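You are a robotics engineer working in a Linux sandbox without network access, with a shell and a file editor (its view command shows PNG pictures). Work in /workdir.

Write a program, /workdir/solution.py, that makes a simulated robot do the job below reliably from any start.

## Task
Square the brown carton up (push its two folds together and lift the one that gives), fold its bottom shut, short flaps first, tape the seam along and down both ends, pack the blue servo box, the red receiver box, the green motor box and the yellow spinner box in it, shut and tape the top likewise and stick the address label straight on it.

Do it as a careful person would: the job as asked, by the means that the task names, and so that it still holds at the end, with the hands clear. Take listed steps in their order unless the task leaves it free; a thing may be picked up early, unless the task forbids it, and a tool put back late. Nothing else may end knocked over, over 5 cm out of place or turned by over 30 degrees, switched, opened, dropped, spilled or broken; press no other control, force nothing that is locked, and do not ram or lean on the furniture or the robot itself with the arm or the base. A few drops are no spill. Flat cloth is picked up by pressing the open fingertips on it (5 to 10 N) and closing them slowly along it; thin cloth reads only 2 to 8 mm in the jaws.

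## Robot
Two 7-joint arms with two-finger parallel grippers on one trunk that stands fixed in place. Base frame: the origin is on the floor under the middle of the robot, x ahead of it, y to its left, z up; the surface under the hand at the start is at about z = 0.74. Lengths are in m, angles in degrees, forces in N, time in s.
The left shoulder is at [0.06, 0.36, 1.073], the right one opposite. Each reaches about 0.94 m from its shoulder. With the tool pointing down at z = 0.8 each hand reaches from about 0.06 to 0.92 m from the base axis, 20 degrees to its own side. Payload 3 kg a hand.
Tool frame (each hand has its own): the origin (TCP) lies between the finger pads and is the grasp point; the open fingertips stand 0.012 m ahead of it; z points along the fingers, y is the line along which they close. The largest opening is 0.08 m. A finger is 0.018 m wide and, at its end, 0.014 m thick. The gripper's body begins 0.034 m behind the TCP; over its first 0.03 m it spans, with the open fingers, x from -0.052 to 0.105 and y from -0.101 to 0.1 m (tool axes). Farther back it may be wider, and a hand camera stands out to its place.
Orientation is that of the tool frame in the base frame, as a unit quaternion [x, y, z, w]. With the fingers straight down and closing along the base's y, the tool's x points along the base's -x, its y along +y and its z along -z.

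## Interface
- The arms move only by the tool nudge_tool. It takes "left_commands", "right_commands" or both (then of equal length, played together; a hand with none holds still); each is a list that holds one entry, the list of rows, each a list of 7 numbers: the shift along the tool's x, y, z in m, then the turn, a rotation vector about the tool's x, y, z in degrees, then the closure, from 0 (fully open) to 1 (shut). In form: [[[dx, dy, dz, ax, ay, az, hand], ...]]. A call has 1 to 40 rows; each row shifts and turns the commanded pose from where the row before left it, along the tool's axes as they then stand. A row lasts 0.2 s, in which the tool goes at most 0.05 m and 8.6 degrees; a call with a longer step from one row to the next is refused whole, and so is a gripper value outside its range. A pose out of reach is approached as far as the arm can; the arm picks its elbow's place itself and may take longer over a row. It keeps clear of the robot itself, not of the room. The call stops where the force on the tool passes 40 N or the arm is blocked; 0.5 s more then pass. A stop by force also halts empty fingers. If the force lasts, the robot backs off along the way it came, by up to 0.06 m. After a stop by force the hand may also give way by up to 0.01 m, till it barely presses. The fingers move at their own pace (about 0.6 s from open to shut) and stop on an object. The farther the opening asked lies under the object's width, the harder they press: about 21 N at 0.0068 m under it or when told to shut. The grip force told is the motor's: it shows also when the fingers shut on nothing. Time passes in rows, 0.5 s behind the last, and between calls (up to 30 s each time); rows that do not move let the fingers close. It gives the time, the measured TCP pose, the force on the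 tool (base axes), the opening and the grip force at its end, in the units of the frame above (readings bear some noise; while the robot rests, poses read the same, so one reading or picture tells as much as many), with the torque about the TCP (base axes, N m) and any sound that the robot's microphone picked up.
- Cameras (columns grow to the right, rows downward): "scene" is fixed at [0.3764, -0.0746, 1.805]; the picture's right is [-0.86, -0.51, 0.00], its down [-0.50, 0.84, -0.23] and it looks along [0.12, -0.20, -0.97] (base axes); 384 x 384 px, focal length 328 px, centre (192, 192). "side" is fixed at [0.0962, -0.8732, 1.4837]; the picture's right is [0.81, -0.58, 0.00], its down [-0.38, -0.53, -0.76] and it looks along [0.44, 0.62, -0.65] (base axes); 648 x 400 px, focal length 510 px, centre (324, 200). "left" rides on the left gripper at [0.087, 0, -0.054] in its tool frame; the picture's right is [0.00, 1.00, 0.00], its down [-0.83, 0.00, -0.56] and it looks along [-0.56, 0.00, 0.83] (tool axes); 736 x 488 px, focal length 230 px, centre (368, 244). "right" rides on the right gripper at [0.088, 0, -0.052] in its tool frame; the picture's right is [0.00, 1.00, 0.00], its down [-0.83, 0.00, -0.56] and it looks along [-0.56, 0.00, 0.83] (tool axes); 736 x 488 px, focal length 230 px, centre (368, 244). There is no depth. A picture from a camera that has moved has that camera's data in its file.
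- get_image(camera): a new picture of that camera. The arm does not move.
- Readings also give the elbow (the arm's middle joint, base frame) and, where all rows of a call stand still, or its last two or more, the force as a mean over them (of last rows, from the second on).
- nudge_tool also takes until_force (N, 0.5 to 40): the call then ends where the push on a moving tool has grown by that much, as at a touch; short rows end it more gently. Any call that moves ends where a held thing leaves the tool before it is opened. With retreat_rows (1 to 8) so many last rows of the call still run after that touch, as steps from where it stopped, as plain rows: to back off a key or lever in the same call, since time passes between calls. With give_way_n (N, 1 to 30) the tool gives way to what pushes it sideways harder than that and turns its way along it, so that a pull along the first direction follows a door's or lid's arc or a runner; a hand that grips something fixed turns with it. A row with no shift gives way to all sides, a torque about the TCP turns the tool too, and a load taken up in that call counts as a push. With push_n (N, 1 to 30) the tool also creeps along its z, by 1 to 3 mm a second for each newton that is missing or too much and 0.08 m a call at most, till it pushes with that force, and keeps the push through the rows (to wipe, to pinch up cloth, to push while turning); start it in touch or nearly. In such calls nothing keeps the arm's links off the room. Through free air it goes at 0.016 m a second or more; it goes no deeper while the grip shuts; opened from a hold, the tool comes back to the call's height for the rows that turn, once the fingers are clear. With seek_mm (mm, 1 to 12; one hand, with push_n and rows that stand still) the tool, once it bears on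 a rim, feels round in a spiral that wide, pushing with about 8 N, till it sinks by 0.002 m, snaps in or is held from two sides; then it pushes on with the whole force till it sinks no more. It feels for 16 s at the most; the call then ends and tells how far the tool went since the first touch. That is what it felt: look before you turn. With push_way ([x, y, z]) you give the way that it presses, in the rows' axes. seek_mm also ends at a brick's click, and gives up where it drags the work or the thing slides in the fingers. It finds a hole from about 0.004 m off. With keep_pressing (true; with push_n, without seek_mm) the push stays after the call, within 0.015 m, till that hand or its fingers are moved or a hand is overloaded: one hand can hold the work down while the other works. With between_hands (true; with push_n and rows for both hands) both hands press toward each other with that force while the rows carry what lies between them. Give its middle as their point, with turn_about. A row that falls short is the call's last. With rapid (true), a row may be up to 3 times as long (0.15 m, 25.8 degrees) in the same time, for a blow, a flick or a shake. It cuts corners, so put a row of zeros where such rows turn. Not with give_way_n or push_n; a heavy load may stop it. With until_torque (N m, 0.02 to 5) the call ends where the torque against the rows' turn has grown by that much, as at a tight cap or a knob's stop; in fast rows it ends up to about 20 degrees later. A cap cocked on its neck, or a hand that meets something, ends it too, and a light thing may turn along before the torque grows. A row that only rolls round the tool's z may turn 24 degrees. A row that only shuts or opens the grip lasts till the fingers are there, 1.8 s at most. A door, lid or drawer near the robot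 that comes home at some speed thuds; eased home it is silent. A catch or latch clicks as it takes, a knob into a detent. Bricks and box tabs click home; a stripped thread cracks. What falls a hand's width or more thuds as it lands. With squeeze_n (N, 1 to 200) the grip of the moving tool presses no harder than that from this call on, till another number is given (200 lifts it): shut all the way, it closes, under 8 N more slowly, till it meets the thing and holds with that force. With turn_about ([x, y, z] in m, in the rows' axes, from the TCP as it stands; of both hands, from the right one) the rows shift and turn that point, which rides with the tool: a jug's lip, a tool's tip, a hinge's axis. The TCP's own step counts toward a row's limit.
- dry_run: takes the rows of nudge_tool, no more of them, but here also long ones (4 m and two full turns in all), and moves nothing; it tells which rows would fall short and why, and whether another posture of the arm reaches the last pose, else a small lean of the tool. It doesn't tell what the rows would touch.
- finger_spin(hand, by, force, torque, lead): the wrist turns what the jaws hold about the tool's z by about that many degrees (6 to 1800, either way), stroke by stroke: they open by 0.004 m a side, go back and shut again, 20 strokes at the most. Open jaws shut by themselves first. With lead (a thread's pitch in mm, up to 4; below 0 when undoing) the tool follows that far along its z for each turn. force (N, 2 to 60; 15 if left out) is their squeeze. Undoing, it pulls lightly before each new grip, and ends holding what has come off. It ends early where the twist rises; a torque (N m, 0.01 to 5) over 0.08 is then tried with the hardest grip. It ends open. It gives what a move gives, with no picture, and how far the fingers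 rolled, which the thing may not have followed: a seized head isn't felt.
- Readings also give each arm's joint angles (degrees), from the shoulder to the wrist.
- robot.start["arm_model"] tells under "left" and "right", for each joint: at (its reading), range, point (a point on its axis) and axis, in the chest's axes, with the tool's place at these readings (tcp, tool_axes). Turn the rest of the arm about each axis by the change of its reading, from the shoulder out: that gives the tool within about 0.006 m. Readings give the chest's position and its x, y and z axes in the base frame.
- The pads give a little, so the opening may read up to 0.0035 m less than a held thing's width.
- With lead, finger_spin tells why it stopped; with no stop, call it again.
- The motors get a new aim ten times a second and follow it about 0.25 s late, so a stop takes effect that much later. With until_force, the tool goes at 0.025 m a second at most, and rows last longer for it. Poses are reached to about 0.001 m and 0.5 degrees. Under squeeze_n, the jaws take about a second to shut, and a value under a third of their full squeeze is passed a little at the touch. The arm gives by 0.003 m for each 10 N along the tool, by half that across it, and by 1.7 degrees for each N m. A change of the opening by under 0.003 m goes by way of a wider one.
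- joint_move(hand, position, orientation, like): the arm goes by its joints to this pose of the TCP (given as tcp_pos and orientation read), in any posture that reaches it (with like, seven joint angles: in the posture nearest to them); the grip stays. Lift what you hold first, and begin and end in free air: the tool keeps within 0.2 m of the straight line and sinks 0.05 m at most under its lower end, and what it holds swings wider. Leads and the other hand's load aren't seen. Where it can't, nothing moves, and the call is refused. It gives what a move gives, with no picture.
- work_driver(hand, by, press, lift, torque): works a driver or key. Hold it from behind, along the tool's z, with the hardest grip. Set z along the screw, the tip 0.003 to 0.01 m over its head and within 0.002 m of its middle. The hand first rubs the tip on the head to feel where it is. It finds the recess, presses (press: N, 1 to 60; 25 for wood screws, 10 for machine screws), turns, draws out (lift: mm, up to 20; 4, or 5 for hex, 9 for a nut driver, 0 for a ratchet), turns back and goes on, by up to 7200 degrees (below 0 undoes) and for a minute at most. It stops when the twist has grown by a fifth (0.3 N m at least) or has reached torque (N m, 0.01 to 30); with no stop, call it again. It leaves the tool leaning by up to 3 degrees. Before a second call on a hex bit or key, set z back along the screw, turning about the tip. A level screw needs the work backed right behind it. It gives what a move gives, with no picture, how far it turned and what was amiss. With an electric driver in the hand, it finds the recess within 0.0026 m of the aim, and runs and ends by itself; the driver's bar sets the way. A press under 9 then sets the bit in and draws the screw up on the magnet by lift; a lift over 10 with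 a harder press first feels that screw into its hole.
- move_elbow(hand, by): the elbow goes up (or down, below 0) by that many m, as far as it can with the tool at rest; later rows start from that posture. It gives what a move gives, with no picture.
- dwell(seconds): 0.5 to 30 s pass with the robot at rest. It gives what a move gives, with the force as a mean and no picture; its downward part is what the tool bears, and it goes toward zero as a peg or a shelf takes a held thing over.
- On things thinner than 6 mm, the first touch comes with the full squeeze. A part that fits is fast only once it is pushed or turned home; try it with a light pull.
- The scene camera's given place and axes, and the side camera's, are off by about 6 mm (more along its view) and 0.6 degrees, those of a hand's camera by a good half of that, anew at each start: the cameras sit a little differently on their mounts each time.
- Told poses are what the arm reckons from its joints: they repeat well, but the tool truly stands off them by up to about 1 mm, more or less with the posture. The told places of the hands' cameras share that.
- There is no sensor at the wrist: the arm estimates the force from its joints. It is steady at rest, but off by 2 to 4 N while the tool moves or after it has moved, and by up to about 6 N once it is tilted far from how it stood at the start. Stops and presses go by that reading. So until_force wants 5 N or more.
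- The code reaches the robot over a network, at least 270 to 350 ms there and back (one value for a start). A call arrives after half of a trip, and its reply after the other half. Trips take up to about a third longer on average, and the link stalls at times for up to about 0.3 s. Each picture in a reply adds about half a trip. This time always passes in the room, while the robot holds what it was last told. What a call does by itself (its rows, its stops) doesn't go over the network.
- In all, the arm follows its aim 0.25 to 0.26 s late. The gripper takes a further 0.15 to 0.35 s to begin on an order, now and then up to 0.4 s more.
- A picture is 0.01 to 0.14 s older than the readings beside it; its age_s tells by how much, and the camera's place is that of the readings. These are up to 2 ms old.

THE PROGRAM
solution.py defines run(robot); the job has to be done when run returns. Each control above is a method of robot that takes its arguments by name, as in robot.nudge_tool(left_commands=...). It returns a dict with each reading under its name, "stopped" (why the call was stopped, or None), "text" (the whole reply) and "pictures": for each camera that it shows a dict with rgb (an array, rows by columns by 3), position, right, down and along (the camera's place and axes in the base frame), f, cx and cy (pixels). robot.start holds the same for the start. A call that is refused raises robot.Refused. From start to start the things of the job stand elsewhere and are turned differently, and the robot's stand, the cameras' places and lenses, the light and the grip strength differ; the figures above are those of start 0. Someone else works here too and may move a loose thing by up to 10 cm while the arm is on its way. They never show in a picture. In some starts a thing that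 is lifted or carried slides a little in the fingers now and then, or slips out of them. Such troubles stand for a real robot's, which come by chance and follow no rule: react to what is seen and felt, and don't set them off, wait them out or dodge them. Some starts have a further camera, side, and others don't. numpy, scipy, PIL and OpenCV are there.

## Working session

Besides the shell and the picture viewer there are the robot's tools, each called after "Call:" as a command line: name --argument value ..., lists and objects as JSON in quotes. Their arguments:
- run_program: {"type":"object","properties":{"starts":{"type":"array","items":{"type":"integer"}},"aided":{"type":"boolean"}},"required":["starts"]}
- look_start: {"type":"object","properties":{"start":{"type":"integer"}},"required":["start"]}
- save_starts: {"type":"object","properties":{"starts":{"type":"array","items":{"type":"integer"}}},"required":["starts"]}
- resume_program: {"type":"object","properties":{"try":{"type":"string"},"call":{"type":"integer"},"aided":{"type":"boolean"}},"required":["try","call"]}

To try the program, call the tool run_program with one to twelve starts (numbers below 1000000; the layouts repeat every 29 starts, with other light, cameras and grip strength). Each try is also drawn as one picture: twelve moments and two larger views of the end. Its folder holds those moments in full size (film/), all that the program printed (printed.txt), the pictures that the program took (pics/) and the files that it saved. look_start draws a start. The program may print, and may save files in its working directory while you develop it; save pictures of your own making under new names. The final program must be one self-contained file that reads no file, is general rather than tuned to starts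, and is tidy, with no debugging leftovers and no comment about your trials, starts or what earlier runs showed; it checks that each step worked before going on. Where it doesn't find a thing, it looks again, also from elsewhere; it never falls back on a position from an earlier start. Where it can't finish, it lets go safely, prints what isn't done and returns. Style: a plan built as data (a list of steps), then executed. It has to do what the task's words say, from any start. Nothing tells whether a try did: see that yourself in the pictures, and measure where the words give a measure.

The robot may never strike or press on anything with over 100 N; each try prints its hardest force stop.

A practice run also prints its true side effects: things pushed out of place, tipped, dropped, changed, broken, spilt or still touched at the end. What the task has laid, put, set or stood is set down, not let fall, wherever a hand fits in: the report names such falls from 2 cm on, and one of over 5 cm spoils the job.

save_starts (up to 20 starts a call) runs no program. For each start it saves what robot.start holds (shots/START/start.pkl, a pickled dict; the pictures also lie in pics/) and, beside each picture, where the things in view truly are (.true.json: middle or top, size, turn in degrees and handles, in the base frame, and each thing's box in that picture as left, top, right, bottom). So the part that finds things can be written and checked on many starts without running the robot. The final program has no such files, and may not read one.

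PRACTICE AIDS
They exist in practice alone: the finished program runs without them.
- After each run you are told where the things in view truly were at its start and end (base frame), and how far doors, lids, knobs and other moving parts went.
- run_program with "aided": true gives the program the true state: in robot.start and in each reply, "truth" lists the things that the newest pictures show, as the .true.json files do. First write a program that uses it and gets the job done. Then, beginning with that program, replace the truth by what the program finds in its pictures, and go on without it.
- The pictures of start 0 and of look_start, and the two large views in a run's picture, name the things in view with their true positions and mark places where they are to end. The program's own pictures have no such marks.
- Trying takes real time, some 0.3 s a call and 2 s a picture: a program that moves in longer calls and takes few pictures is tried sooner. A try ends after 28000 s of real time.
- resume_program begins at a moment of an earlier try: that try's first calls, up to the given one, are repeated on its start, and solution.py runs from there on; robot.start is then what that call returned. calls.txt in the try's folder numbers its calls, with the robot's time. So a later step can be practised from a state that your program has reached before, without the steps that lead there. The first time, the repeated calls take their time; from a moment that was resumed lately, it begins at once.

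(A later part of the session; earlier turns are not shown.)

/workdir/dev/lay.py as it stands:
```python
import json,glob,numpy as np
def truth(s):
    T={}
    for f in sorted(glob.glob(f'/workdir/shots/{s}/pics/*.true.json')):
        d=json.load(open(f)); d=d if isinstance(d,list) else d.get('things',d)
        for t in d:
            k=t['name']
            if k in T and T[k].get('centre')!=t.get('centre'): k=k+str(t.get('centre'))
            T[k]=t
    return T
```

```bash
cd /workdir; cat src/p2*.py; cat dev/wrap.py; cat dev/build.py dev/exp.py
```

```text
# ---------------------------------------------------------------- seeing

CAMERA_AT, CAMERA_AXES = vec(0.087, 0, -0.053), frame(vec(-0.561, 0, 0.828), Y)


def view(eye, target, azimuth):
    """The hand's pose that aims its camera at the target, the picture's right along the azimuth."""
    R = frame(vec(*target) - eye, vec(cos(azimuth), sin(azimuth), 0)) @ CAMERA_AXES.T
    return vec(*eye) - R @ CAMERA_AT, R


def facing(x, y, z, target_z):
    """The view from (x, y, z) onto the vertical through the origin, the camera on the hand's far side from it."""
    return view((x, y, z), (0, 0, target_z), math.degrees(math.atan2(-y, -x)) + 90)


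def rise(values, low, high):
    return np.clip((values - low) / (high - low), 0, 1)


def log_colours(rgb):
    red, green, blue = np.moveaxis(np.log(rgb + 4), -1, 0)
    return np.stack([red - green, green - blue, (red + green + blue) / 3], -1)


def brown(a, b):
    return (0.53 * a + 0.85 * b) * rise(np.abs(0.85 * a - 0.53 * b), 0.3, 0.15)


def unprinted(image):
    return cv2.morphologyEx(np.ascontiguousarray(image), cv2.MORPH_CLOSE, np.ones((7, 7)))


# How much a colour (red-green, green-blue, light; relative to the table) looks like each thing.
TONES = {
    "card": lambda a, b, light: rise(brown(a, b), 0.07, 0.35) * rise(brown(a, b), 0.8, 0.6),
    "brown": lambda a, b, light: 0.53 * a + 0.85 * b,
    "table": lambda a, b, light: rise(np.abs(brown(a, b) - 0.15), 0.07, 0.13) * rise(light, -0.8, -0.45),
    "blue": lambda a, b, light: rise(np.minimum(-b, 0.1 - a), 0.05, 0.35),
    "red": lambda a, b, light: rise(a - np.abs(b - 0.12), 0.1, 0.6),
    "green": lambda a, b, light: rise(np.minimum(-a, b + 0.1), 0.05, 0.32),
    "yellow": lambda a, b, light: rise(np.minimum(b - 1.4 * a, b + 2 * a - 0.3), 0.08, 0.4),
    "gun": lambda a, b, light: rise(a + 0.2 * b, 0.27, 0.5),
    "dark": lambda a, b, light: rise(light, -0.25, -0.8) * rise(np.hypot(a, b), 0.3, 0.18),
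    "paper": lambda a, b, light: unprinted(rise(light, -0.6, 0.3) * rise(np.hypot(a, b), 0.32, 0.1)),
    "light": lambda a, b, light: light,
    "mat": lambda a, b, light: -a,
}


class Picture:
    """What a hand's camera saw, and from where."""

    def __init__(self, hand, shot, opening, mount):
        self.hand, self.rgb = hand, np.asarray(shot["rgb"], np.float32)
        self.told = vec(*shot["position"]), np.column_stack([shot["right"], shot["down"], shot["along"]])
        self.focal, self.centre = shot["f"], vec(shot["cx"], shot["cy"]) - 0.5
        self.colour, self.tones = None, {}
        self.correct(mount)
        self.free = np.ones(self.rgb.shape[:2], np.uint8)
        fingers = [[(x, side * (opening / 2 + out), z) for x, outs, z in ((0.011, (-0.003, 0.02), 0.015), (0.015, (0, 0.032), -0.034))
                    for out in outs] + [(-0.011, side * (opening / 2 - 0.003), 0.015)] for side in (-1, 1)]
        for part in fingers + [block((-0.05, -0.12, -0.06), (0.034, 0.12, -0.034))]:
            corners = self.told[0] + (np.array(part) - CAMERA_AT) @ CAMERA_AXES @ self.told[1].T
            cv2.fillConvexPoly(self.free, cv2.convexHull(self.project(corners).astype(np.int32)), 0)

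    def correct(self, mount):
        """Apply the camera's offset and turn on its mount, both in its own axes."""
        self.eye, self.axes = self.told[0] + self.told[1] @ mount[:3], self.told[1] @ spin(mount[3:])

    def hide(self, pieces):
        """Leave out what these pieces cover."""
        self.free &= 1 - cv2.dilate(silhouette(self, pieces), np.ones((7, 7)))

    def project(self, points):
        local = (points - self.eye) @ self.axes
        return np.clip(self.centre + self.focal * local[..., :2] / np.maximum(local[..., 2:], 0.005), -5000, 5000)

    def rays(self, pixels):
        rays = np.concatenate([(pixels - self.centre) / self.focal, np.ones(pixels.shape[:-1] + (1,))], -1) @ self.axes.T
        return rays / np.linalg.norm(rays, axis=-1, keepdims=True)

    def table_colours(self):
        """Log colours of the pixels that look at the middle of the table, as (red-green, green-blue, light)."""
        pixels = self.project(plane(np.arange(0.45, 0.8, 0.006), np.arange(-0.8, 0.0, 0.006), TABLE))
        return log_colours(self.read(self.rgb, pixels)[self.read(self.free, pixels) > 0])

    def balance(self, cast):
        """Take all colours relative to the table's."""
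        seen = self.table_colours()
        grey = seen[np.abs(seen[:, :2] - cast).max(axis=1) < 0.05, 2]
        light = np.percentile(grey, 65) if len(grey) > 30 else math.log(180)
        self.colour = log_colours(cv2.GaussianBlur(self.rgb, (0, 0), 0.6)) - np.float32([*cast, light])

    def tone(self, kind):
        if kind not in self.tones:
            self.tones[kind] = np.ascontiguousarray(TONES[kind](*np.moveaxis(self.colour, -1, 0)), np.float32)
        return self.tones[kind]

    @staticmethod
    def read(image, pixels):
        flat = pixels.reshape(-1, 2).astype(np.float32)
        padded = np.pad(flat, ((0, -len(flat) % 1024), (0, 0))).reshape(-1, 1024, 2)
        values = cv2.remap(image, padded, None, cv2.INTER_LINEAR, borderValue=0).reshape(-1, *image.shape[2:])
        return values[:len(flat)].reshape(pixels.shape[:-1] + image.shape[2:])


def plane(xs, ys, z):
    return np.stack(np.broadcast_arrays(xs[:, None], ys[None, :], z), -1)


def match_features(pictures):
    """Pixels that show the same spot in two pictures: (first, second, its pixels, the other's)."""
    pitch, low, sift = 0.001, vec(0.25, -1.0), cv2.SIFT_create(2500, contrastThreshold=0.02)
    grid, features = plane(np.arange(low[0], 1.1, pitch), np.arange(low[1], 0.45, pitch), TABLE + 0.03), []
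    for picture in pictures:
        pixels = picture.project(grid)
        grey = picture.read(picture.rgb.mean(axis=2), pixels).astype(np.uint8)
        usable = (picture.read(picture.free, pixels) > 0) & (np.linalg.norm(grid - picture.eye, axis=-1) < 0.6)
        keys, codes = sift.detectAndCompute(grey, cv2.erode(usable.astype(np.uint8), np.ones((13, 13))))
        spots = np.array([(low[0] + key.pt[1] * pitch, low[1] + key.pt[0] * pitch, TABLE + 0.03) for key in keys])
        features.append((picture.project(spots), codes) if len(keys) > 1 else None)
    matches = []
    for i, j in itertools.combinations(range(len(pictures)), 2):
        if features[i] and features[j]:
            good = [(a.queryIdx, a.trainIdx) for a, b in cv2.BFMatcher().knnMatch(features[i][1], features[j][1], k=2)
                    if a.distance < 0.75 * b.distance]
            if good:
                first, second = np.array(good).T
                matches.append((pictures[i], pictures[j], features[i][0][first], features[j][0][second]))
    return matches


def calibrate(pictures):
    """How each camera sits on its mount: so that the rays to the same spots meet."""
    matches = match_features(pictures)
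    spread = np.tile(vec(0.003, 0.003, 0.003, 0.006, 0.006, 0.006), 2)

    def misses(mounts):
        for picture in pictures:
            picture.correct(mounts.reshape(2, 6)[HANDS.index(picture.hand)])
        gaps = [np.zeros(0)]
        for first, second, here, there in matches:
            across = np.cross(first.rays(here), second.rays(there))
            gaps.append(across @ (second.eye - first.eye) / np.linalg.norm(across, axis=1))
        return np.concatenate(gaps)

    mounts = np.zeros(12)
    for tolerance in (0.005, 0.002, 0.001, 0.0006):
        near = np.abs(misses(mounts)) < 3 * tolerance
        mounts = least_squares(lambda m: np.concatenate([misses(m)[near] / tolerance, m / spread]),
                               mounts, x_scale=spread, loss="soft_l1").x
    return dict(zip(HANDS, mounts.reshape(2, 6)))


def table_cast(pictures):
    """The grey table's colour in these pictures of one camera."""
    seen = np.vstack([picture.table_colours() for picture in pictures])
    seen = seen[(np.abs(seen[:, :2]).max(axis=1) < 0.25) & (seen[:, 2] > np.percentile(seen[:, 2], 40)), :2]
    cast = np.median(seen, axis=0)
    return np.median(seen[np.abs(seen - cast).max(axis=1) < 0.06], axis=0)


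def sample(pictures, kind, points, doubt=0.0):
    """The mean tone that the pictures show at the points."""
    total, count = 0.25 * doubt, doubt + 1e-6
    for picture in pictures:
        pixels = picture.project(points)
        seen = picture.read(picture.free, pixels)
        total, count = total + seen * picture.read(picture.tone(kind), pixels), count + seen
    return total / count


def table_edges(pictures):
    """The x of the table's front edge and the y where the green mat with the cloths begins."""
    xs, ys = np.arange(0.2, 0.6, 0.002), np.arange(-0.2, 0.3, 0.002)
    table = sample(pictures, "table", plane(xs, np.arange(-0.7, -0.1, 0.01), TABLE))
    front = xs[4 + np.argmax(np.median(table[8:] - table[:-8], axis=1))]
    green = sample(pictures, "mat", plane(np.arange(front + 0.03, front + 0.4, 0.01), ys, TABLE))
    return front, ys[4 + np.argmax(np.median(green[:, 8:] - green[:, :-8], axis=0))]


def leaflet_foot(pictures):
    """The x at which the leaning leaflet stands: there the pictures agree on its drawings."""
    sheet = plane(np.arange(0.01, 0.13, 0.003), np.arange(-0.7, -0.25, 0.003), 0.0) @ turn(Y, -60).T + Z * TABLE

    def agreement(x):
        total, own = 0, 0
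        for picture in pictures:
            pixels = picture.project(sheet + X * x)
            light = picture.read(picture.tone("light"), pixels)
            detail = np.clip(light - cv2.blur(light, (7, 7)), -0.2, 0.2)
            detail *= cv2.erode(picture.read(picture.free, pixels), np.ones((7, 7)))
            total, own = total + detail, own + detail ** 2
        return np.mean(total ** 2 - own)

    return max(np.arange(0.7, 1.05, 0.004), key=agreement)


# Shapes: each is a list of convex pieces, given by their corners in the frame of the thing's site.

def box_shape(size, base):
    return [block((-size[0] / 2, -size[1] / 2, base), (size[0] / 2, size[1] / 2, base + size[2]))]


def tube_shape(angle):
    """The carton lying on a long wall, about that wall's middle, its short walls raised to the angle."""
    top = (0.15 * sin(angle) + 0.005) * Z - 0.15 * cos(angle) * Y
    bases = [block((-x, -y, TABLE), (x, y, TABLE))[::2]
             for x, y in ((HEIGHT, 0.105 + 0.0035 * sin(angle)), (TUBE, 0.102 + 0.0055 * sin(angle)))]
    return [np.vstack([base, base + top]) for base in bases]


def upright_shape(middle, near, far, right, left, skew=0.0):
    """The standing carton with its four upper flaps at these angles, and its short walls askew."""
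    shear = np.array([X, turn(Z, skew) @ Y, Z])
    pieces = [block((-LENGTH - CARD, -WIDTH - CARD, TABLE), (LENGTH + CARD, WIDTH + CARD, middle + HEIGHT)) @ shear]
    for inward, angle in ((X, near), (-X, far), (Y, right), (-Y, left)):
        half, rise_by, span, yaw = (LENGTH, SHORT_HINGE, WIDTH, skew) if inward[0] else (WIDTH, HEIGHT, LENGTH, 0)
        axes = np.array([Z * cos(angle) + inward * sin(angle), np.cross(Z, inward), Z * sin(angle) - inward * cos(angle)])
        flap = block((0, 0.003 - span, -0.0015), (FLAP, span - 0.003, 0.0015))
        pieces.append(flap @ axes @ turn(Z, -yaw) + Z * (middle + rise_by) - inward * half @ shear)
    return pieces


def gun_shape(side=1):
    roll = np.vstack([ring(ROLL, GUN_Z + z, 20) for z in (-0.023, 0.023)]) + vec(*GUN_ROLL, 0)
    return [piece * (1, side, 1) for piece in (roll, block(*GUN_HANDLE))]


def feeder_shape():
    return [block(*FEEDER)]


def label_shape(z):
    x, y = LABEL[0] / 2 + 0.0007, LABEL[1] / 2 + 0.0007
    return [block((-x, -y, z), (x, y, z))[::2]]


def standing(shape):
    """A model that takes a site, followed by the shape's own parameters."""
    return lambda values: [at(values[:3], piece) for piece in shape(*values[3:])]


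def silhouette(picture, pieces):
    mask = np.zeros(picture.free.shape, np.uint8)
    for piece in pieces:
        cv2.fillConvexPoly(mask, cv2.convexHull(np.round(picture.project(piece) * 16).astype(np.int32)), 1, shift=4)
    return mask


def overlap(pictures, kind, pieces):
    """Grows with each pixel of the right tone that the pieces cover, and falls with each other one."""
    masks = [silhouette(picture, pieces) & picture.free for picture in pictures]
    return sum((cv2.mean(picture.tone(kind), mask)[0] - 0.5) * cv2.countNonZero(mask) for picture, mask in zip(pictures, masks))


def outline(picture, pieces, reach):
    """Points of the pieces' outline: their weights over the corners, their normals, and how far out the tone ends."""
    corners, spots, first = picture.project(np.vstack(pieces)), [], 0
    for piece in pieces:
        hull = first + cv2.convexHull(corners[first:first + len(piece)].astype(np.float32), returnPoints=False)[:, 0]
        for a, b in zip(hull, np.roll(hull, -1)):
            count = min(int(np.linalg.norm(corners[b] - corners[a]) / 4 + 0.3), 60)
            spots += [(a, b, (k + 0.5) / count) for k in range(count)]
        first += len(piece)
    a, b, share = np.array(spots or [(0, 1, 0.5)]).T
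    weights = np.eye(len(corners))[a.astype(int)] * (1 - share[:, None]) + np.eye(len(corners))[b.astype(int)] * share[:, None]
    points, along = weights @ corners, corners[b.astype(int)] - corners[a.astype(int)]
    normals = along[:, ::-1] * (1, -1) / (np.linalg.norm(along, axis=1, keepdims=True) + 1e-9)
    keep = picture.read(silhouette(picture, pieces), points + 3 * normals) == 0
    for offset in (-reach - 2, reach + 2):
        keep &= picture.read(picture.free, points + offset * normals) > 0
    return weights[keep], normals[keep], points[keep]


def tone_edges(picture, kind, points, normals, reach):
    """How far along each normal the tone falls off, and whether it does so clearly."""
    offsets = np.arange(-reach - 1.5, reach + 1.6, 0.5)
    tone = picture.read(picture.tone(kind), points[:, None] + offsets[:, None] * normals[:, None])
    fall, offsets = tone[:, :-6] - tone[:, 6:], offsets[3:-3]
    peak = np.argmax(fall * (1 - 0.4 * np.abs(offsets) / reach), axis=1)
    near = np.maximum(fall, 0) ** 2 * (np.abs(offsets - offsets[peak, None]) <= 2)
    return near @ offsets / (near.sum(axis=1) + 1e-9), fall[np.arange(len(fall)), peak] > 0.22


def fit(pictures, kind, model, guess, spread, reaches=(12, 8, 5, 4, 3, 3)):
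    """Move a model till its outline lies on the tone's edges. Gives its parameters and the share that agrees."""
    values, spread, support = vec(*guess), vec(*spread), 0.0
    for reach in reaches:
        pieces = model(values)
        shapes = np.array([np.vstack(pieces)] + [np.vstack(model(values + 0.01 * step)) for step in np.diag(spread)])
        slopes, gaps, clear = [np.zeros((0, len(values)))], [np.zeros(0)], [np.zeros(0, bool)]
        for picture in pictures:
            weights, normals, points = outline(picture, pieces, reach)
            if len(points):
                outward = np.sum(weights @ picture.project(shapes) * normals, axis=-1)
                slopes.append((outward[1:] - outward[0]).T / 0.01)
                for found, more in zip((gaps, clear), tone_edges(picture, kind, points, normals, reach)):
                    found.append(more)
        slopes, gaps, clear = np.vstack(slopes), np.concatenate(gaps), np.concatenate(clear)
        step = np.zeros(len(values))
        for _ in range(6):
            trust = slopes.T * clear / (1 + ((gaps - slopes @ step) / (0.3 * reach)) ** 2) ** 2
            step = np.linalg.solve(trust @ slopes + 9 * np.eye(len(values)), trust @ gaps - 9 * (values - guess) / spread)
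        values = values + step * spread
        support = np.sum(clear & (np.abs(gaps - slopes @ step) < 1.6)) / max(len(gaps), 20)
    return values, support


def search(pictures, kind, pieces, yaws, region, count=1):
    """The likeliest sites of a shape within a region (x from, x to, y from, y to)."""
    pitch, border = 0.005, 66
    xs, ys = (np.arange(low - border * pitch, high + border * pitch, pitch) for low, high in (region[:2], region[2:]))
    points = np.vstack([piece.mean(axis=0) + k * (piece - piece.mean(axis=0)) for piece in pieces for k in (0.92, 0.6)]
                       + [piece.mean(axis=0) + 0.92 * ((a + b) / 2 - piece.mean(axis=0))
                          for piece in pieces if len(piece) <= 8 for a, b in itertools.combinations(piece, 2)])
    levels = np.round(points[:, 2], 2)
    maps = {z: sample(pictures, kind, plane(xs, ys, z), doubt=0.5) for z in set(levels)}
    scores = np.zeros((len(yaws), len(xs) - 2 * border, len(ys) - 2 * border))
    for score, yaw in zip(scores, yaws):
        for (i, j), z in zip(np.round((points @ turn(Z, yaw).T)[:, :2] / pitch).astype(int) + border, levels):
            score += maps[z][i:i + score.shape[0], j:j + score.shape[1]]
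    sites = []
    for _ in range(count):
        k, i, j = np.unravel_index(np.argmax(scores), scores.shape)
        sites.append(vec(xs[i + border], ys[j + border], yaws[k]))
        scores[:, max(i - 8, 0):i + 9, max(j - 8, 0):j + 9] = 0
    return sites


# ================================================================ development wrapper
import pickle, sys, os, time, json
CONF = json.loads('@CONF@')
LOG = open('log.txt', 'w', buffering=1)
def log(*a): print(*a, file=LOG)
def mm(v, k=1000, d=0): return ",".join(f"{x*k:.{d}f}" for x in v)
def thing(T, name): return next((t for t in T or [] if t['name'] == name), None)

SEEN = {}
def brief(T):
    out = ''
    for s, key in brief_all(T):
        if SEEN.get(key) != s.replace('-0 ', '0 '): out += s
        SEEN[key] = s.replace('-0 ', '0 ')
    return out

def brief_all(T):
    for t in sorted(T or [], key=lambda t: t['name']):
        n = t['name']; s = ''
        if n == 'brown carton': s += f"C[{mm(t['centre'])} y{t['yaw']:.0f} t{t['tilt']}] "
        elif n.startswith('brown carton') and 'now' in t:
            w = n.split()[2:]; s += w[0][0].upper() + w[1][0] + f"={t['now']:.0f} "
        elif 'centre' in t and (n.endswith(' box') or 'gun' in n or 'label' in n):
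            s += f"{'gun' if 'gun' in n else n[:3]}[{mm(t['centre'])} y{t.get('yaw', 0):.0f} t{t.get('tilt')}] "
        yield s, n

class Spy:
    def __init__(self, robot):
        self.robot, self.start, self.Refused, self.n, self.truth, self.last = robot, robot.start, robot.Refused, 0, robot.start.get('truth'), robot.start
        self.shots, self.peak = [], 0
    def __getattr__(self, name):
        def call(**k):
            self.n += 1
            r = getattr(self.robot, name)(**k)
            self.truth = r.get('truth', self.truth)
            who = next((f.f_code.co_name + ':' + str(f.f_lineno) for f in frames() if isinstance(f.f_locals.get('self'), Job) and f.f_code.co_name not in ('reach', 'carry', 'look_from', 'park', 'lay')), '')
            s = f"[{self.n}] {name[:5]} {who}"
            if name == 'get_image':
                self.shots.append(dict(n=self.n, hand=k['camera'], shot=r['pictures'][k['camera']], who=who, truth=r.get('truth'), reading={a: b for a, b in self.last.items() if a not in ('pictures', 'truth', 'arm_model', 'text')}))
            elif 'clock' in r:
                self.last = r
                s += f" t{r['clock']:.0f}"
                for h in HANDS:
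                    if name != 'nudge_tool' or h + '_commands' in k:
                        s += f" |{h[0].upper()} {mm(r[h+'_tcp_pos'])} F{mm(r[h+'_contact_force'],1)} w{r[h+'_width']*1000:.1f} q{mm(r[h+'_joint angles'],1)}"
                    self.peak = max(self.peak, np.linalg.norm(r[h + '_contact_force']))
                if r['stopped']: s += ' STOP ' + str(r['stopped'])
                s += ''.join(' <' + l + '>' for l in r['text'].split('\n') if 'heard' in l or 'out of reach' in l)
            t = brief(r.get('truth'))
            if t or name != 'get_image': log(s + (' ## ' + t if t else ''))
            return r
        return call

def frames():
    f = sys._getframe(1)
    while f: yield f; f = f.f_back

def true_carton(T, like):
    f = thing(T, 'brown carton')
    if not f: return None
    if like.middle is None:
        w = thing(T, 'brown carton left wall') or thing(T, 'brown carton right wall')
        b = thing(T, 'brown carton back wall')
        angle = w['now'] if w and 'left' in w['name'] else 180 - b['now'] if b else like.angles[0]
        return Carton((*f['centre'][:2], wrap(f['yaw'] + 90)), None, [angle])
    other = thing(T, 'brown carton back wall') or thing(T, 'brown carton inside')
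    if not other: return None
    a = turn(Z, f['yaw']) @ Y
    c = (vec(*f['centre']) + other['centre']) / 2 if 'centre' in other else vec(*f['centre']) + a * np.sign(a @ (vec(*other['top']) - f['centre'])) * WIDTH
    site = vec(c[0], c[1], like.site[2] + wrap(f['yaw'] - like.site[2], 180))
    angles = like.angles.copy()
    for t in T:
        if t['name'].startswith('brown carton') and t['name'].endswith('flap') and t['pivot'][2] > c[2]:
            d = turn(Z, site[2]).T @ (vec(*t['pivot']) - c)
            angles[int(d[0] > 0) if abs(d[0]) > abs(d[1]) else 2 + int(d[1] > 0)] = t['now']
    return Carton(site, like.middle, angles)

def pack_obj(o):
    if isinstance(o, (Carton, Box, Gun, Feeder, Bench)): return ('@', type(o).__name__, {k: pack_obj(v) for k, v in vars(o).items()})
    return {k: pack_obj(v) for k, v in o.items()} if isinstance(o, dict) else o
def unpack_obj(o):
    if isinstance(o, tuple) and len(o) == 3 and isinstance(o[0], str) and o[0] == '@':
        x = object.__new__(globals()[o[1]]); vars(x).update({k: unpack_obj(v) for k, v in o[2].items()}); return x
    return {k: unpack_obj(v) for k, v in o.items()} if isinstance(o, dict) else o

def dump_state(job):
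    return dict(n=job.arms.robot.n, opening=job.arms.opening, aim=job.arms.aim, mounts=job.eyes.mounts, casts=job.eyes.casts,
                job=pack_obj({k: v for k, v in vars(job).items() if k not in ('arms', 'eyes', 'stages', 'put_down')}))

def load_state(job, S):
    job.arms.robot.n = S['n']; job.arms.opening, job.arms.aim = S['opening'], S['aim']
    job.eyes.mounts, job.eyes.casts = S['mounts'], S['casts']
    if 'job' in S:
        vars(job).update(unpack_obj(S['job'])); vars(job.bench).setdefault('misses', []); return
    job.carton = Carton(**S['carton']); b = S['bench']
    job.bench = Bench(b['front'], b['mat'], b['leaflet']); job.bench.gun = Gun(b['gun']); job.bench.feeder = Feeder(b['feeder'])
    job.bench.boxes = {k: Box(**v) for k, v in b['boxes'].items()}; job.sites = S['rest']['sites']
    job.packed = {k: Box((0, 0, 0), BOXES[k]) for k in S['rest']['packed']}

_see, _stock, _seek, _fit, _cover, _attempt = Job.see_carton, Job.take_stock, Carton.seek, fit, tape_cover, attempt
def fit(*a, **k):
    v, q = _fit(*a, **k); f = sys._getframe(1)
    if f.f_code.co_name == 'slide_of': log(f"   SLIDE {a[1]} {mm(v[:2],1000,1)} {v[2]:.1f} q{q:.2f}")
    elif isinstance(f.f_locals.get('self'), Job) or sys._getframe(2).f_code.co_name in ('confirm_carton', 'take_label', 'press_label'):
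        log(f"   FIT {a[1]} {mm(v[:2])} {v[2]:.1f} q{q:.2f} d {mm(v[:2]-a[3][:2])} {v[2]-a[3][2]:.1f}")
    return v, q
def seek(self, *a, **k):
    c, q = _seek(self, *a, **k); seek.q = q; return c, q
def tape_cover(*a):
    r = _cover(*a); log('   TAPE', np.round(r, 2)); return r
def see(job):
    spy, belief = job.arms.robot, pickle.loads(pickle.dumps(vars(job.carton)))
    try: return _see(job)
    finally:
        c = job.carton; t = true_carton(spy.truth, c)
        spy.shots[-1]['belief'] = belief; spy.shots[-1]['true'] = t and dict(vars(t))
        s = f"   SEE {mm(c.site[:2])} y{c.site[2]:.1f} a{mm(c.angles,1)} sk{c.skew:.0f} q{getattr(seek, 'q', 0):.2f}"
        if t:
            e = c.site - t.site; s += f" err {mm(e[:2],1000,1)} y{e[2]:.1f} true {mm(t.angles,1)}" + (' BAD' if np.abs(e * (1, 1, 0.0015)).max() > 0.0035 else '')
        log(s)
def stock(job):
    _stock(job); b = job.bench; f = lambda v: f"{mm(v[:2])},{v[2]:.0f}"
    log(f"   STOCK front {b.front:.3f} mat {b.mat:.3f} leaflet {b.leaflet:.3f} carton {f(job.carton.site)} gun {f(b.gun.site)} {b.gun.side} feeder {f(b.feeder.site)}",
        *(f"{k}{'*' * (k in job.packed)} {f(v.site)} h{v.size[2]*1000:.0f} z{v.base*1000:.0f}" for k, v in {**b.boxes, **job.packed}.items()))
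Job.see_carton, Job.take_stock, Carton.seek = see, stock, seek
PLAN[0] = PLAN[0]._replace(action=stock)
ATTEMPTS = CONF.get('attempts', ATTEMPTS)
_run, _Job = run, Job

def run(robot):
    global attempt, Job, PLAN
    spy = Spy(robot); job = _Job(spy); first = CONF.get('step', 0); names = [s.name for s in PLAN]
    if CONF.get('resume'): load_state(job, pickle.load(open(f"/workdir/runs/{CONF['resume']}/state{first}.pkl", 'rb')))
    PLAN = [s._replace(back=min(s.back, i)) for i, s in enumerate(PLAN[first:CONF.get('last', 99) + 1])]
    def attempt(robot, name, action, *arguments):
        index = names.index(name) if name in names else 99
        if index < 99 and not os.path.exists(f'state{index}.pkl'): pickle.dump(dump_state(job), open(f'state{index}.pkl', 'wb'))
        log(f"==== {index} {name} after call {spy.n} cpu {time.process_time():.0f}"); spy.peak = 0
        def logged(*a):
            try: action(*a)
            except Exception as e: log('   TROUBLE', repr(e)[:150]); raise
        ok = _attempt(robot, name, logged, *arguments)
        log(f"   peak {spy.peak:.0f}", {k: np.round(v, 3).tolist() for k, v in job.sites.items()} if index == 1 else '')
        return ok
    _Job.__new__ = lambda *a: job; _Job.__init__ = lambda *a: None
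    try: _run(spy)
    finally:
        pickle.dump(dump_state(job), open(f'state{first + len(PLAN)}.pkl', 'wb'))
        for s in spy.shots:
            ok, png = cv2.imencode('.png', np.asarray(s['shot']['rgb'], np.uint8), [cv2.IMWRITE_PNG_COMPRESSION, 1]); s['shot'] = {**s['shot'], 'rgb': png}
        pickle.dump(dict(shots=spy.shots, mounts=job.eyes.mounts, casts=job.eyes.casts), open('shots.pkl', 'wb'))
#!/usr/bin/env python3
"""build.py final | build.py [key=value ...]"""
import sys, glob, json, py_compile, re
src = ''.join(open(f).read() for f in sorted(glob.glob('/workdir/src/p*.py')))
open('/tmp/w/v.py', 'w').write(src)
if sys.argv[1:] != ['final']:
    conf = {k: (int(v) if v.isdigit() else v) for k, v in (a.split('=') for a in sys.argv[1:])}
    src += open('/workdir/dev/wrap.py').read().replace('@CONF@', json.dumps(conf))
    if 'resume' in conf:
        print([l for l in open(f"/workdir/runs/{conf['resume']}/log.txt") if l.startswith(f"==== {conf['step']} ")])
open('/workdir/solution.py', 'w').write(src); py_compile.compile('/workdir/solution.py', doraise=True)
#!/usr/bin/env python3
"""exp.py TRY STEP file : dev build whose run() loads a state and calls experiment(job) of the file"""
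import sys,subprocess
t,step,f=sys.argv[1:4]
subprocess.run(['/workdir/dev/build.py','attempts=1',f'resume={t}',f'step={step}'])
s=open('/workdir/solution.py').read()+'\n'+open(f).read()+f'\nPLAN[{step}:]=[Step("experiment",experiment)]\n'
open('/workdir/solution.py','w').write(s)
```

```bash
cd /workdir; cat /tmp/w/l; cat /tmp/w/m2.py; cat /tmp/w/ed.py; cat /tmp/w/ld.py; ls runs | tail -20; ls /tmp/w/*.py | wc -l; df -h /workdir /tmp | cat
```

```text
#!/bin/bash
# l RUN:START FROMCALL TOCALL
r=${1/:/_start}; d=/workdir/runs/$r; [ -d $d ] || d=$(ls -d /workdir/runs/$r* | head -1)
awk -v a="$2" -v b="$3" '/^\[/{n=substr($1,2)+0} n>=a && n<=b' $d/log.txt | { [ -n "$Q" ] && cat || sed -E 's/ q-?[0-9]+(,-?[0-9]+){6}//g'; } | sed -E 's/ nudge / /; s/; the commanded pose is now the measured one//' | { [ -n "$T" ] && cat || sed -E 's/(add|blu|gre|red|yel)\[[^]]*\] //g'; } | cut -c1-${W:-170}
import sys,pickle,glob,cv2,numpy as np
# m2.py cols scale run:start:n[:x0,y0,x1,y1] ...
cols=int(sys.argv[1]); sc=float(sys.argv[2]); ims=[]; C={}
for a in sys.argv[3:]:
    r,s,n,*crop=a.split(':'); d=glob.glob(f'/workdir/runs/{r}_start{s}')+glob.glob(f'/workdir/runs/{r}_start{s}_*'); d=d[0]
    if d not in C: C[d]=pickle.load(open(d+'/shots.pkl','rb'))
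    x=next(x for x in C[d]['shots'] if x['n']==int(n)); im=cv2.imdecode(x['shot']['rgb'],cv2.IMREAD_COLOR)[...,::-1].copy()
    if crop: x0,y0,x1,y1=map(int,crop[0].split(',')); im=im[y0:y1,x0:x1]
    im=cv2.resize(im,None,fx=sc,fy=sc,interpolation=cv2.INTER_AREA if sc<1 else cv2.INTER_CUBIC)
    cv2.putText(im,f'{s}:{n}',(5,18),0,0.6,(255,0,255),2); ims.append(im)
while len(ims)%cols: ims.append(ims[0]*0)
cv2.imwrite('/tmp/w/o.png',np.vstack([np.hstack(ims[i:i+cols]) for i in range(0,len(ims),cols)]))
def sub(f,a,b):
    f=f if f.startswith('/') else '/workdir/src/'+[n for n in __import__('os').listdir('/workdir/src') if n.startswith(f)][0]
    s=open(f).read(); assert s.count(a)==1,(f,s.count(a),a); open(f,'w').write(s.replace(a,b))
from v import *
import pickle,time,sys,os
sys.path.insert(0,'/workdir/dev')
from lay import truth
np.set_printoptions(precision=3,suppress=True,linewidth=160)
GUN={0:(0.632,-0.641,7),4:(0.608,-0.72,32),25:(0.704,-0.701,-2),27:(0.566,-0.613,-5)}
FLAT={4:dict(centre=(0.534,-0.374),yaw=-77)}
def err(a,b,per=360): return np.r_[(a[:2]-b[:2])*1000,wrap(a[2]-b[2],per)]
def load(s):
    S=pickle.load(open(f'/workdir/runs/048_start{s}/survey.pkl','rb'))
    P=[Picture(o['hand'],o['shot'],0.08,np.zeros(6)) for o in S]
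    f=f'm{s}.pkl'
    if not os.path.exists(f): pickle.dump(calibrate(P),open(f,'wb'))
    m=pickle.load(open(f,'rb')); P=[Picture(o['hand'],o['shot'],0.08,m[o['hand']]) for o in S]
    for h in HANDS:
        Q=[p for p in P if p.hand==h]
        for p in Q: p.correct(m[h])
        c=table_cast(Q)
        for p in Q: p.balance(c)
    return P,truth(s)
def draw(p,models,free=True):
    im=p.rgb.astype(np.uint8).copy()
    if free: im[(p.free-cv2.erode(p.free,np.ones((3,3))))>0]=(0,255,255)
    for m in models:
        _,_,pts=outline(p,m,3)
        for u,v in pts: im[int(round(v)),int(round(u))]=(255,0,255)
    return im
def shots(run):
    import glob
    run=run.replace(':','_start'); d=(glob.glob(f'/workdir/runs/{run}')+glob.glob(f'/workdir/runs/{run}*'))[0]
    D=pickle.load(open(d+'/shots.pkl','rb')); out=[]
    for s in D['shots']:
        sh={**s['shot'],'rgb':cv2.imdecode(s['shot']['rgb'],cv2.IMREAD_COLOR)}
        p=Picture(s['hand'],sh,s['reading'][s['hand']+'_width'],D['mounts'][s['hand']]); p.balance(D['casts'][s['hand']]); p.meta=s; out.append(p)
    return out
def thing(T,name): return next((t for t in T or [] if t['name'].startswith(name)),None)
056_start12
056_start14
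056_start19
056_start22
056_start25
056_start3
056_start4
056_start8
057_start12
057_start14
057_start19
057_start25
057_start4
057_start8
058_start12
058_start17
058_start22
058_start25
058_start27
058_start3
30
Filesystem      Size  Used Avail Use% Mounted on
/dev/vda        252G  4.4G   77G   6% /
/dev/vda        252G  4.4G   77G   6% /
```

View /workdir/start0/pics/000_side.png

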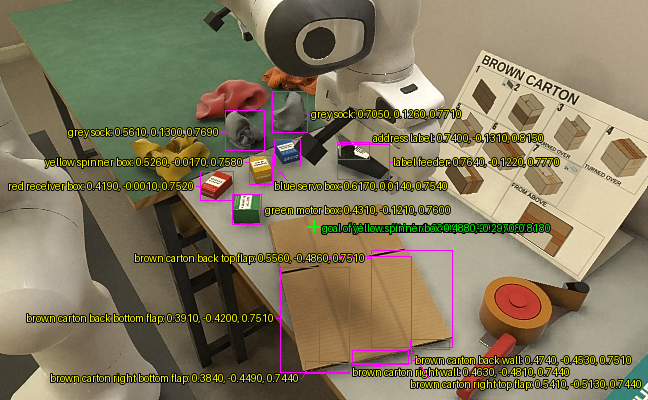

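```bash
cd /tmp/w; cat sq.py; python3 sq.py 058 | cut -c1-200; W=220 ./l 058:22 71 84
```

```text
import re,sys,glob,numpy as np
for d in sorted(sum((glob.glob(f'/workdir/runs/{a}*') for a in sys.argv[1:]),[])):
    C=None;A=0;on=False;out=[];F0=None
    for l in open(d+'/log.txt'):
        if l.startswith('==== 3'): on=True;out=[];C0=None;k=0
        elif l.startswith('====') and on:
            on=False; print(d[14:],*out)
        m=re.search(r'C\[(\S+) y(\S+) t(\S+)\]',l)
        if m: C=np.array(m[1].split(','),float); yaw=np.radians(float(m[2])+90)
        m=re.search(r'Lw=(\d+)',l)
        if m: A=int(m[1])
        m=re.match(r'\[(\d+)\] nudge square_up:(\d+) .*?\|R (\S+) F(\S+) w',l)
        if on and m and C is not None:
            p=np.array(m[3].split(','),float);F=np.array(m[4].split(','),float);k+=1
            if k==2: F0=F
            if k<2: continue
            ey=np.array([-np.sin(yaw),np.cos(yaw),0])
            if C0 is None: C0=C.copy(); out.append(f'yaw{np.degrees(yaw):.0f}')
            if A>95 or k==3: out.append(f"| b{(C-C0)@ey:.0f} z{C[2]-742:.0f} a{A} f{(p-C)@ey+107+150*np.cos(np.radians(A)):.0f},{p[2]-748-150*np.sin(np.radians(A)):.0f} F{(F-F0)@ey:.0f},{F[2]-F0[2]:.0f}")
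        if on and 'SEE' in l: out.append('=> '+l.split()[3])
058_start12 yaw-11 | b1 z0 a8 f-7,1 F-20,3 | b-37 z5 a106 f-7,12 F-3,1 | b-39 z2 a108 f-6,8 F-2,2 | b-44 z3 a113 f-9,9 F-2,4 | b-45 z2 a113 f-9,7 F-2,4 | b-45 z2 a113 f-10,4 F-2,3 | b-16 z0 a122 f-17,
058_start12 yaw-10 | b0 z0 a80 f-30,2 F1,-2
058_start12 yaw-10 | b-19 z0 a91 f-8,5 F-2,1 | b-38 z0 a105 f-5,11 F-3,1 | b-42 z0 a107 f-2,12 F0,8 | b-46 z0 a111 f-2,12 F1,10 | b-49 z0 a131 f-0,12 F1,3 | b-48 z0 a135 f-1,12 F1,3 => a91
058_start17 yaw1 | b-0 z0 a8 f-6,2 F-20,1 | b-35 z4 a105 f-8,12 F-4,2 | b-37 z0 a106 f-3,11 F-1,10 | b-42 z1 a110 f-3,11 F-1,12 | b-49 z0 a132 f-1,13 F1,3 | b-47 z0 a135 f-1,12 F3,4 => a89
058_start22 yaw-10 | b0 z0 a8 f-7,2 F-21,2 | b-37 z5 a105 f-6,10 F-4,0 | b-37 z2 a108 f-9,8 F-2,2 | b-41 z2 a111 f-9,8 F-2,5 | b-44 z2 a113 f-11,6 F-2,3 | b-44 z2 a112 f-10,2 F-2,3 | b-22 z0 a123 f-15
058_start22 yaw-10 | b-21 z0 a91 f-7,5 F-1,-1 | b-39 z1 a104 f-3,11 F1,-1 | b-43 z0 a107 f-0,11 F2,6 | b-45 z0 a110 f-2,11 F4,13 | b-51 z0 a132 f-0,12 F2,0 | b-49 z0 a135 f-1,13 F3,2 => a90
058_start25 yaw1 | b0 z0 a8 f-6,1 F-16,1 | b-34 z0 a103 f-4,10 F-3,0 | b-37 z0 a106 f-2,11 F1,8 | b-42 z1 a110 f-2,11 F2,11 | b-48 z0 a131 f1,11 F2,2 | b-47 z0 a135 f-1,12 F1,1 => a89
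058_start27 yaw-9 | b0 z0 a8 f-6,1 F-21,2 | b-38 z5 a106 f-7,11 F-3,0 | b-39 z1 a108 f-7,8 F-0,4 | b-45 z2 a112 f-8,8 F-1,4 | b-46 z2 a113 f-9,7 F1,6 | b-49 z2 a114 f-10,4 F1,4 | b-17 z0 a122 f-17,-10
058_start27 yaw-10 | b-19 z0 a90 f-8,6 F-3,0 | b-37 z1 a104 f-4,10 F-4,0 | b-41 z0 a106 f-0,10 F-1,8 | b-47 z0 a111 f-1,10 F2,11 | b-51 z0 a131 f1,11 F-0,4 | b-48 z0 a135 f-0,12 F1,6 => a92
058_start3 yaw0 | b0 z0 a8 f-5,1 F-18,0 | b-34 z2 a105 f-8,11 F-3,0 | b-36 z0 a105 f0,11 F-1,13 | b-39 z0 a109 f-3,11 F-1,15 | b-48 z0 a132 f-1,13 F1,2 | b-49 z0 a135 f-0,12 F1,0 => a88
[72] square_up:1544 t164 |L 474,-164,854 F-1,0,2 w0.0 |R 404,-559,855 F-1,-1,-0 w0.0
   FIT card 452,-289 -10.2 q0.58 d 0,1 -0.4
[75] square_up:1546 t167 |L 474,-164,762 F-1,3,2 w0.0 |R 405,-560,763 F1,0,-1 w0.0
[76] square_up:1548 t172 |L 474,-176,754 F-1,23,7 w0.0 |R 408,-547,771 F-5,-20,1 w0.0 ## C[455,-289,742 y-101 t0] Bw=172 Lw=8 Rw=8 
[77] square_up:1550 t177 |L 473,-174,755 F2,6,1 w0.0 |R 416,-498,865 F0,-4,-1 w0.0 ## C[453,-291,744 y-101 t1] Bw=128 Lw=52 Rw=52 
[78] square_up:1550 t182 |L 473,-173,755 F-0,6,3 w0.0 |R 433,-398,903 F-0,-4,-1 w0.0 ## C[445,-325,747 y-101 t1] Bw=75 Lw=105 Rw=105 
[79] square_up:1552 t184 |R 433,-394,899 F-1,-2,1 w0.0 ## C[445,-325,744 y-101 t1] Bw=72 Lw=108 Rw=108 
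[80] square_up:1554 t186 |R 435,-390,896 F-2,-1,4 w0.0 ## C[445,-329,744 y-101 t1] Bw=69 Lw=111 Rw=111 
[81] square_up:1554 t187 |R 434,-391,892 F0,-2,2 w0.0 ## C[444,-332,744 y-100 t1] Bw=67 Lw=113 Rw=113 
[82] square_up:1554 t188 |R 434,-392,889 F1,-2,2 w0.0 ## Bw=68 Lw=112 Rw=112 
[83] square_up:1557 t191 |L 488,-77,955 F-1,2,1 w0.0 ## C[444,-330,742 y-100 t0] Bw=69 Lw=111 Rw=111 
[84] square_up:1558 t194 |R 441,-350,866 F0,-2,-1 w0.0 ## C[447,-310,742 y-101 t0] Bw=57 Lw=123 Rw=123 
```

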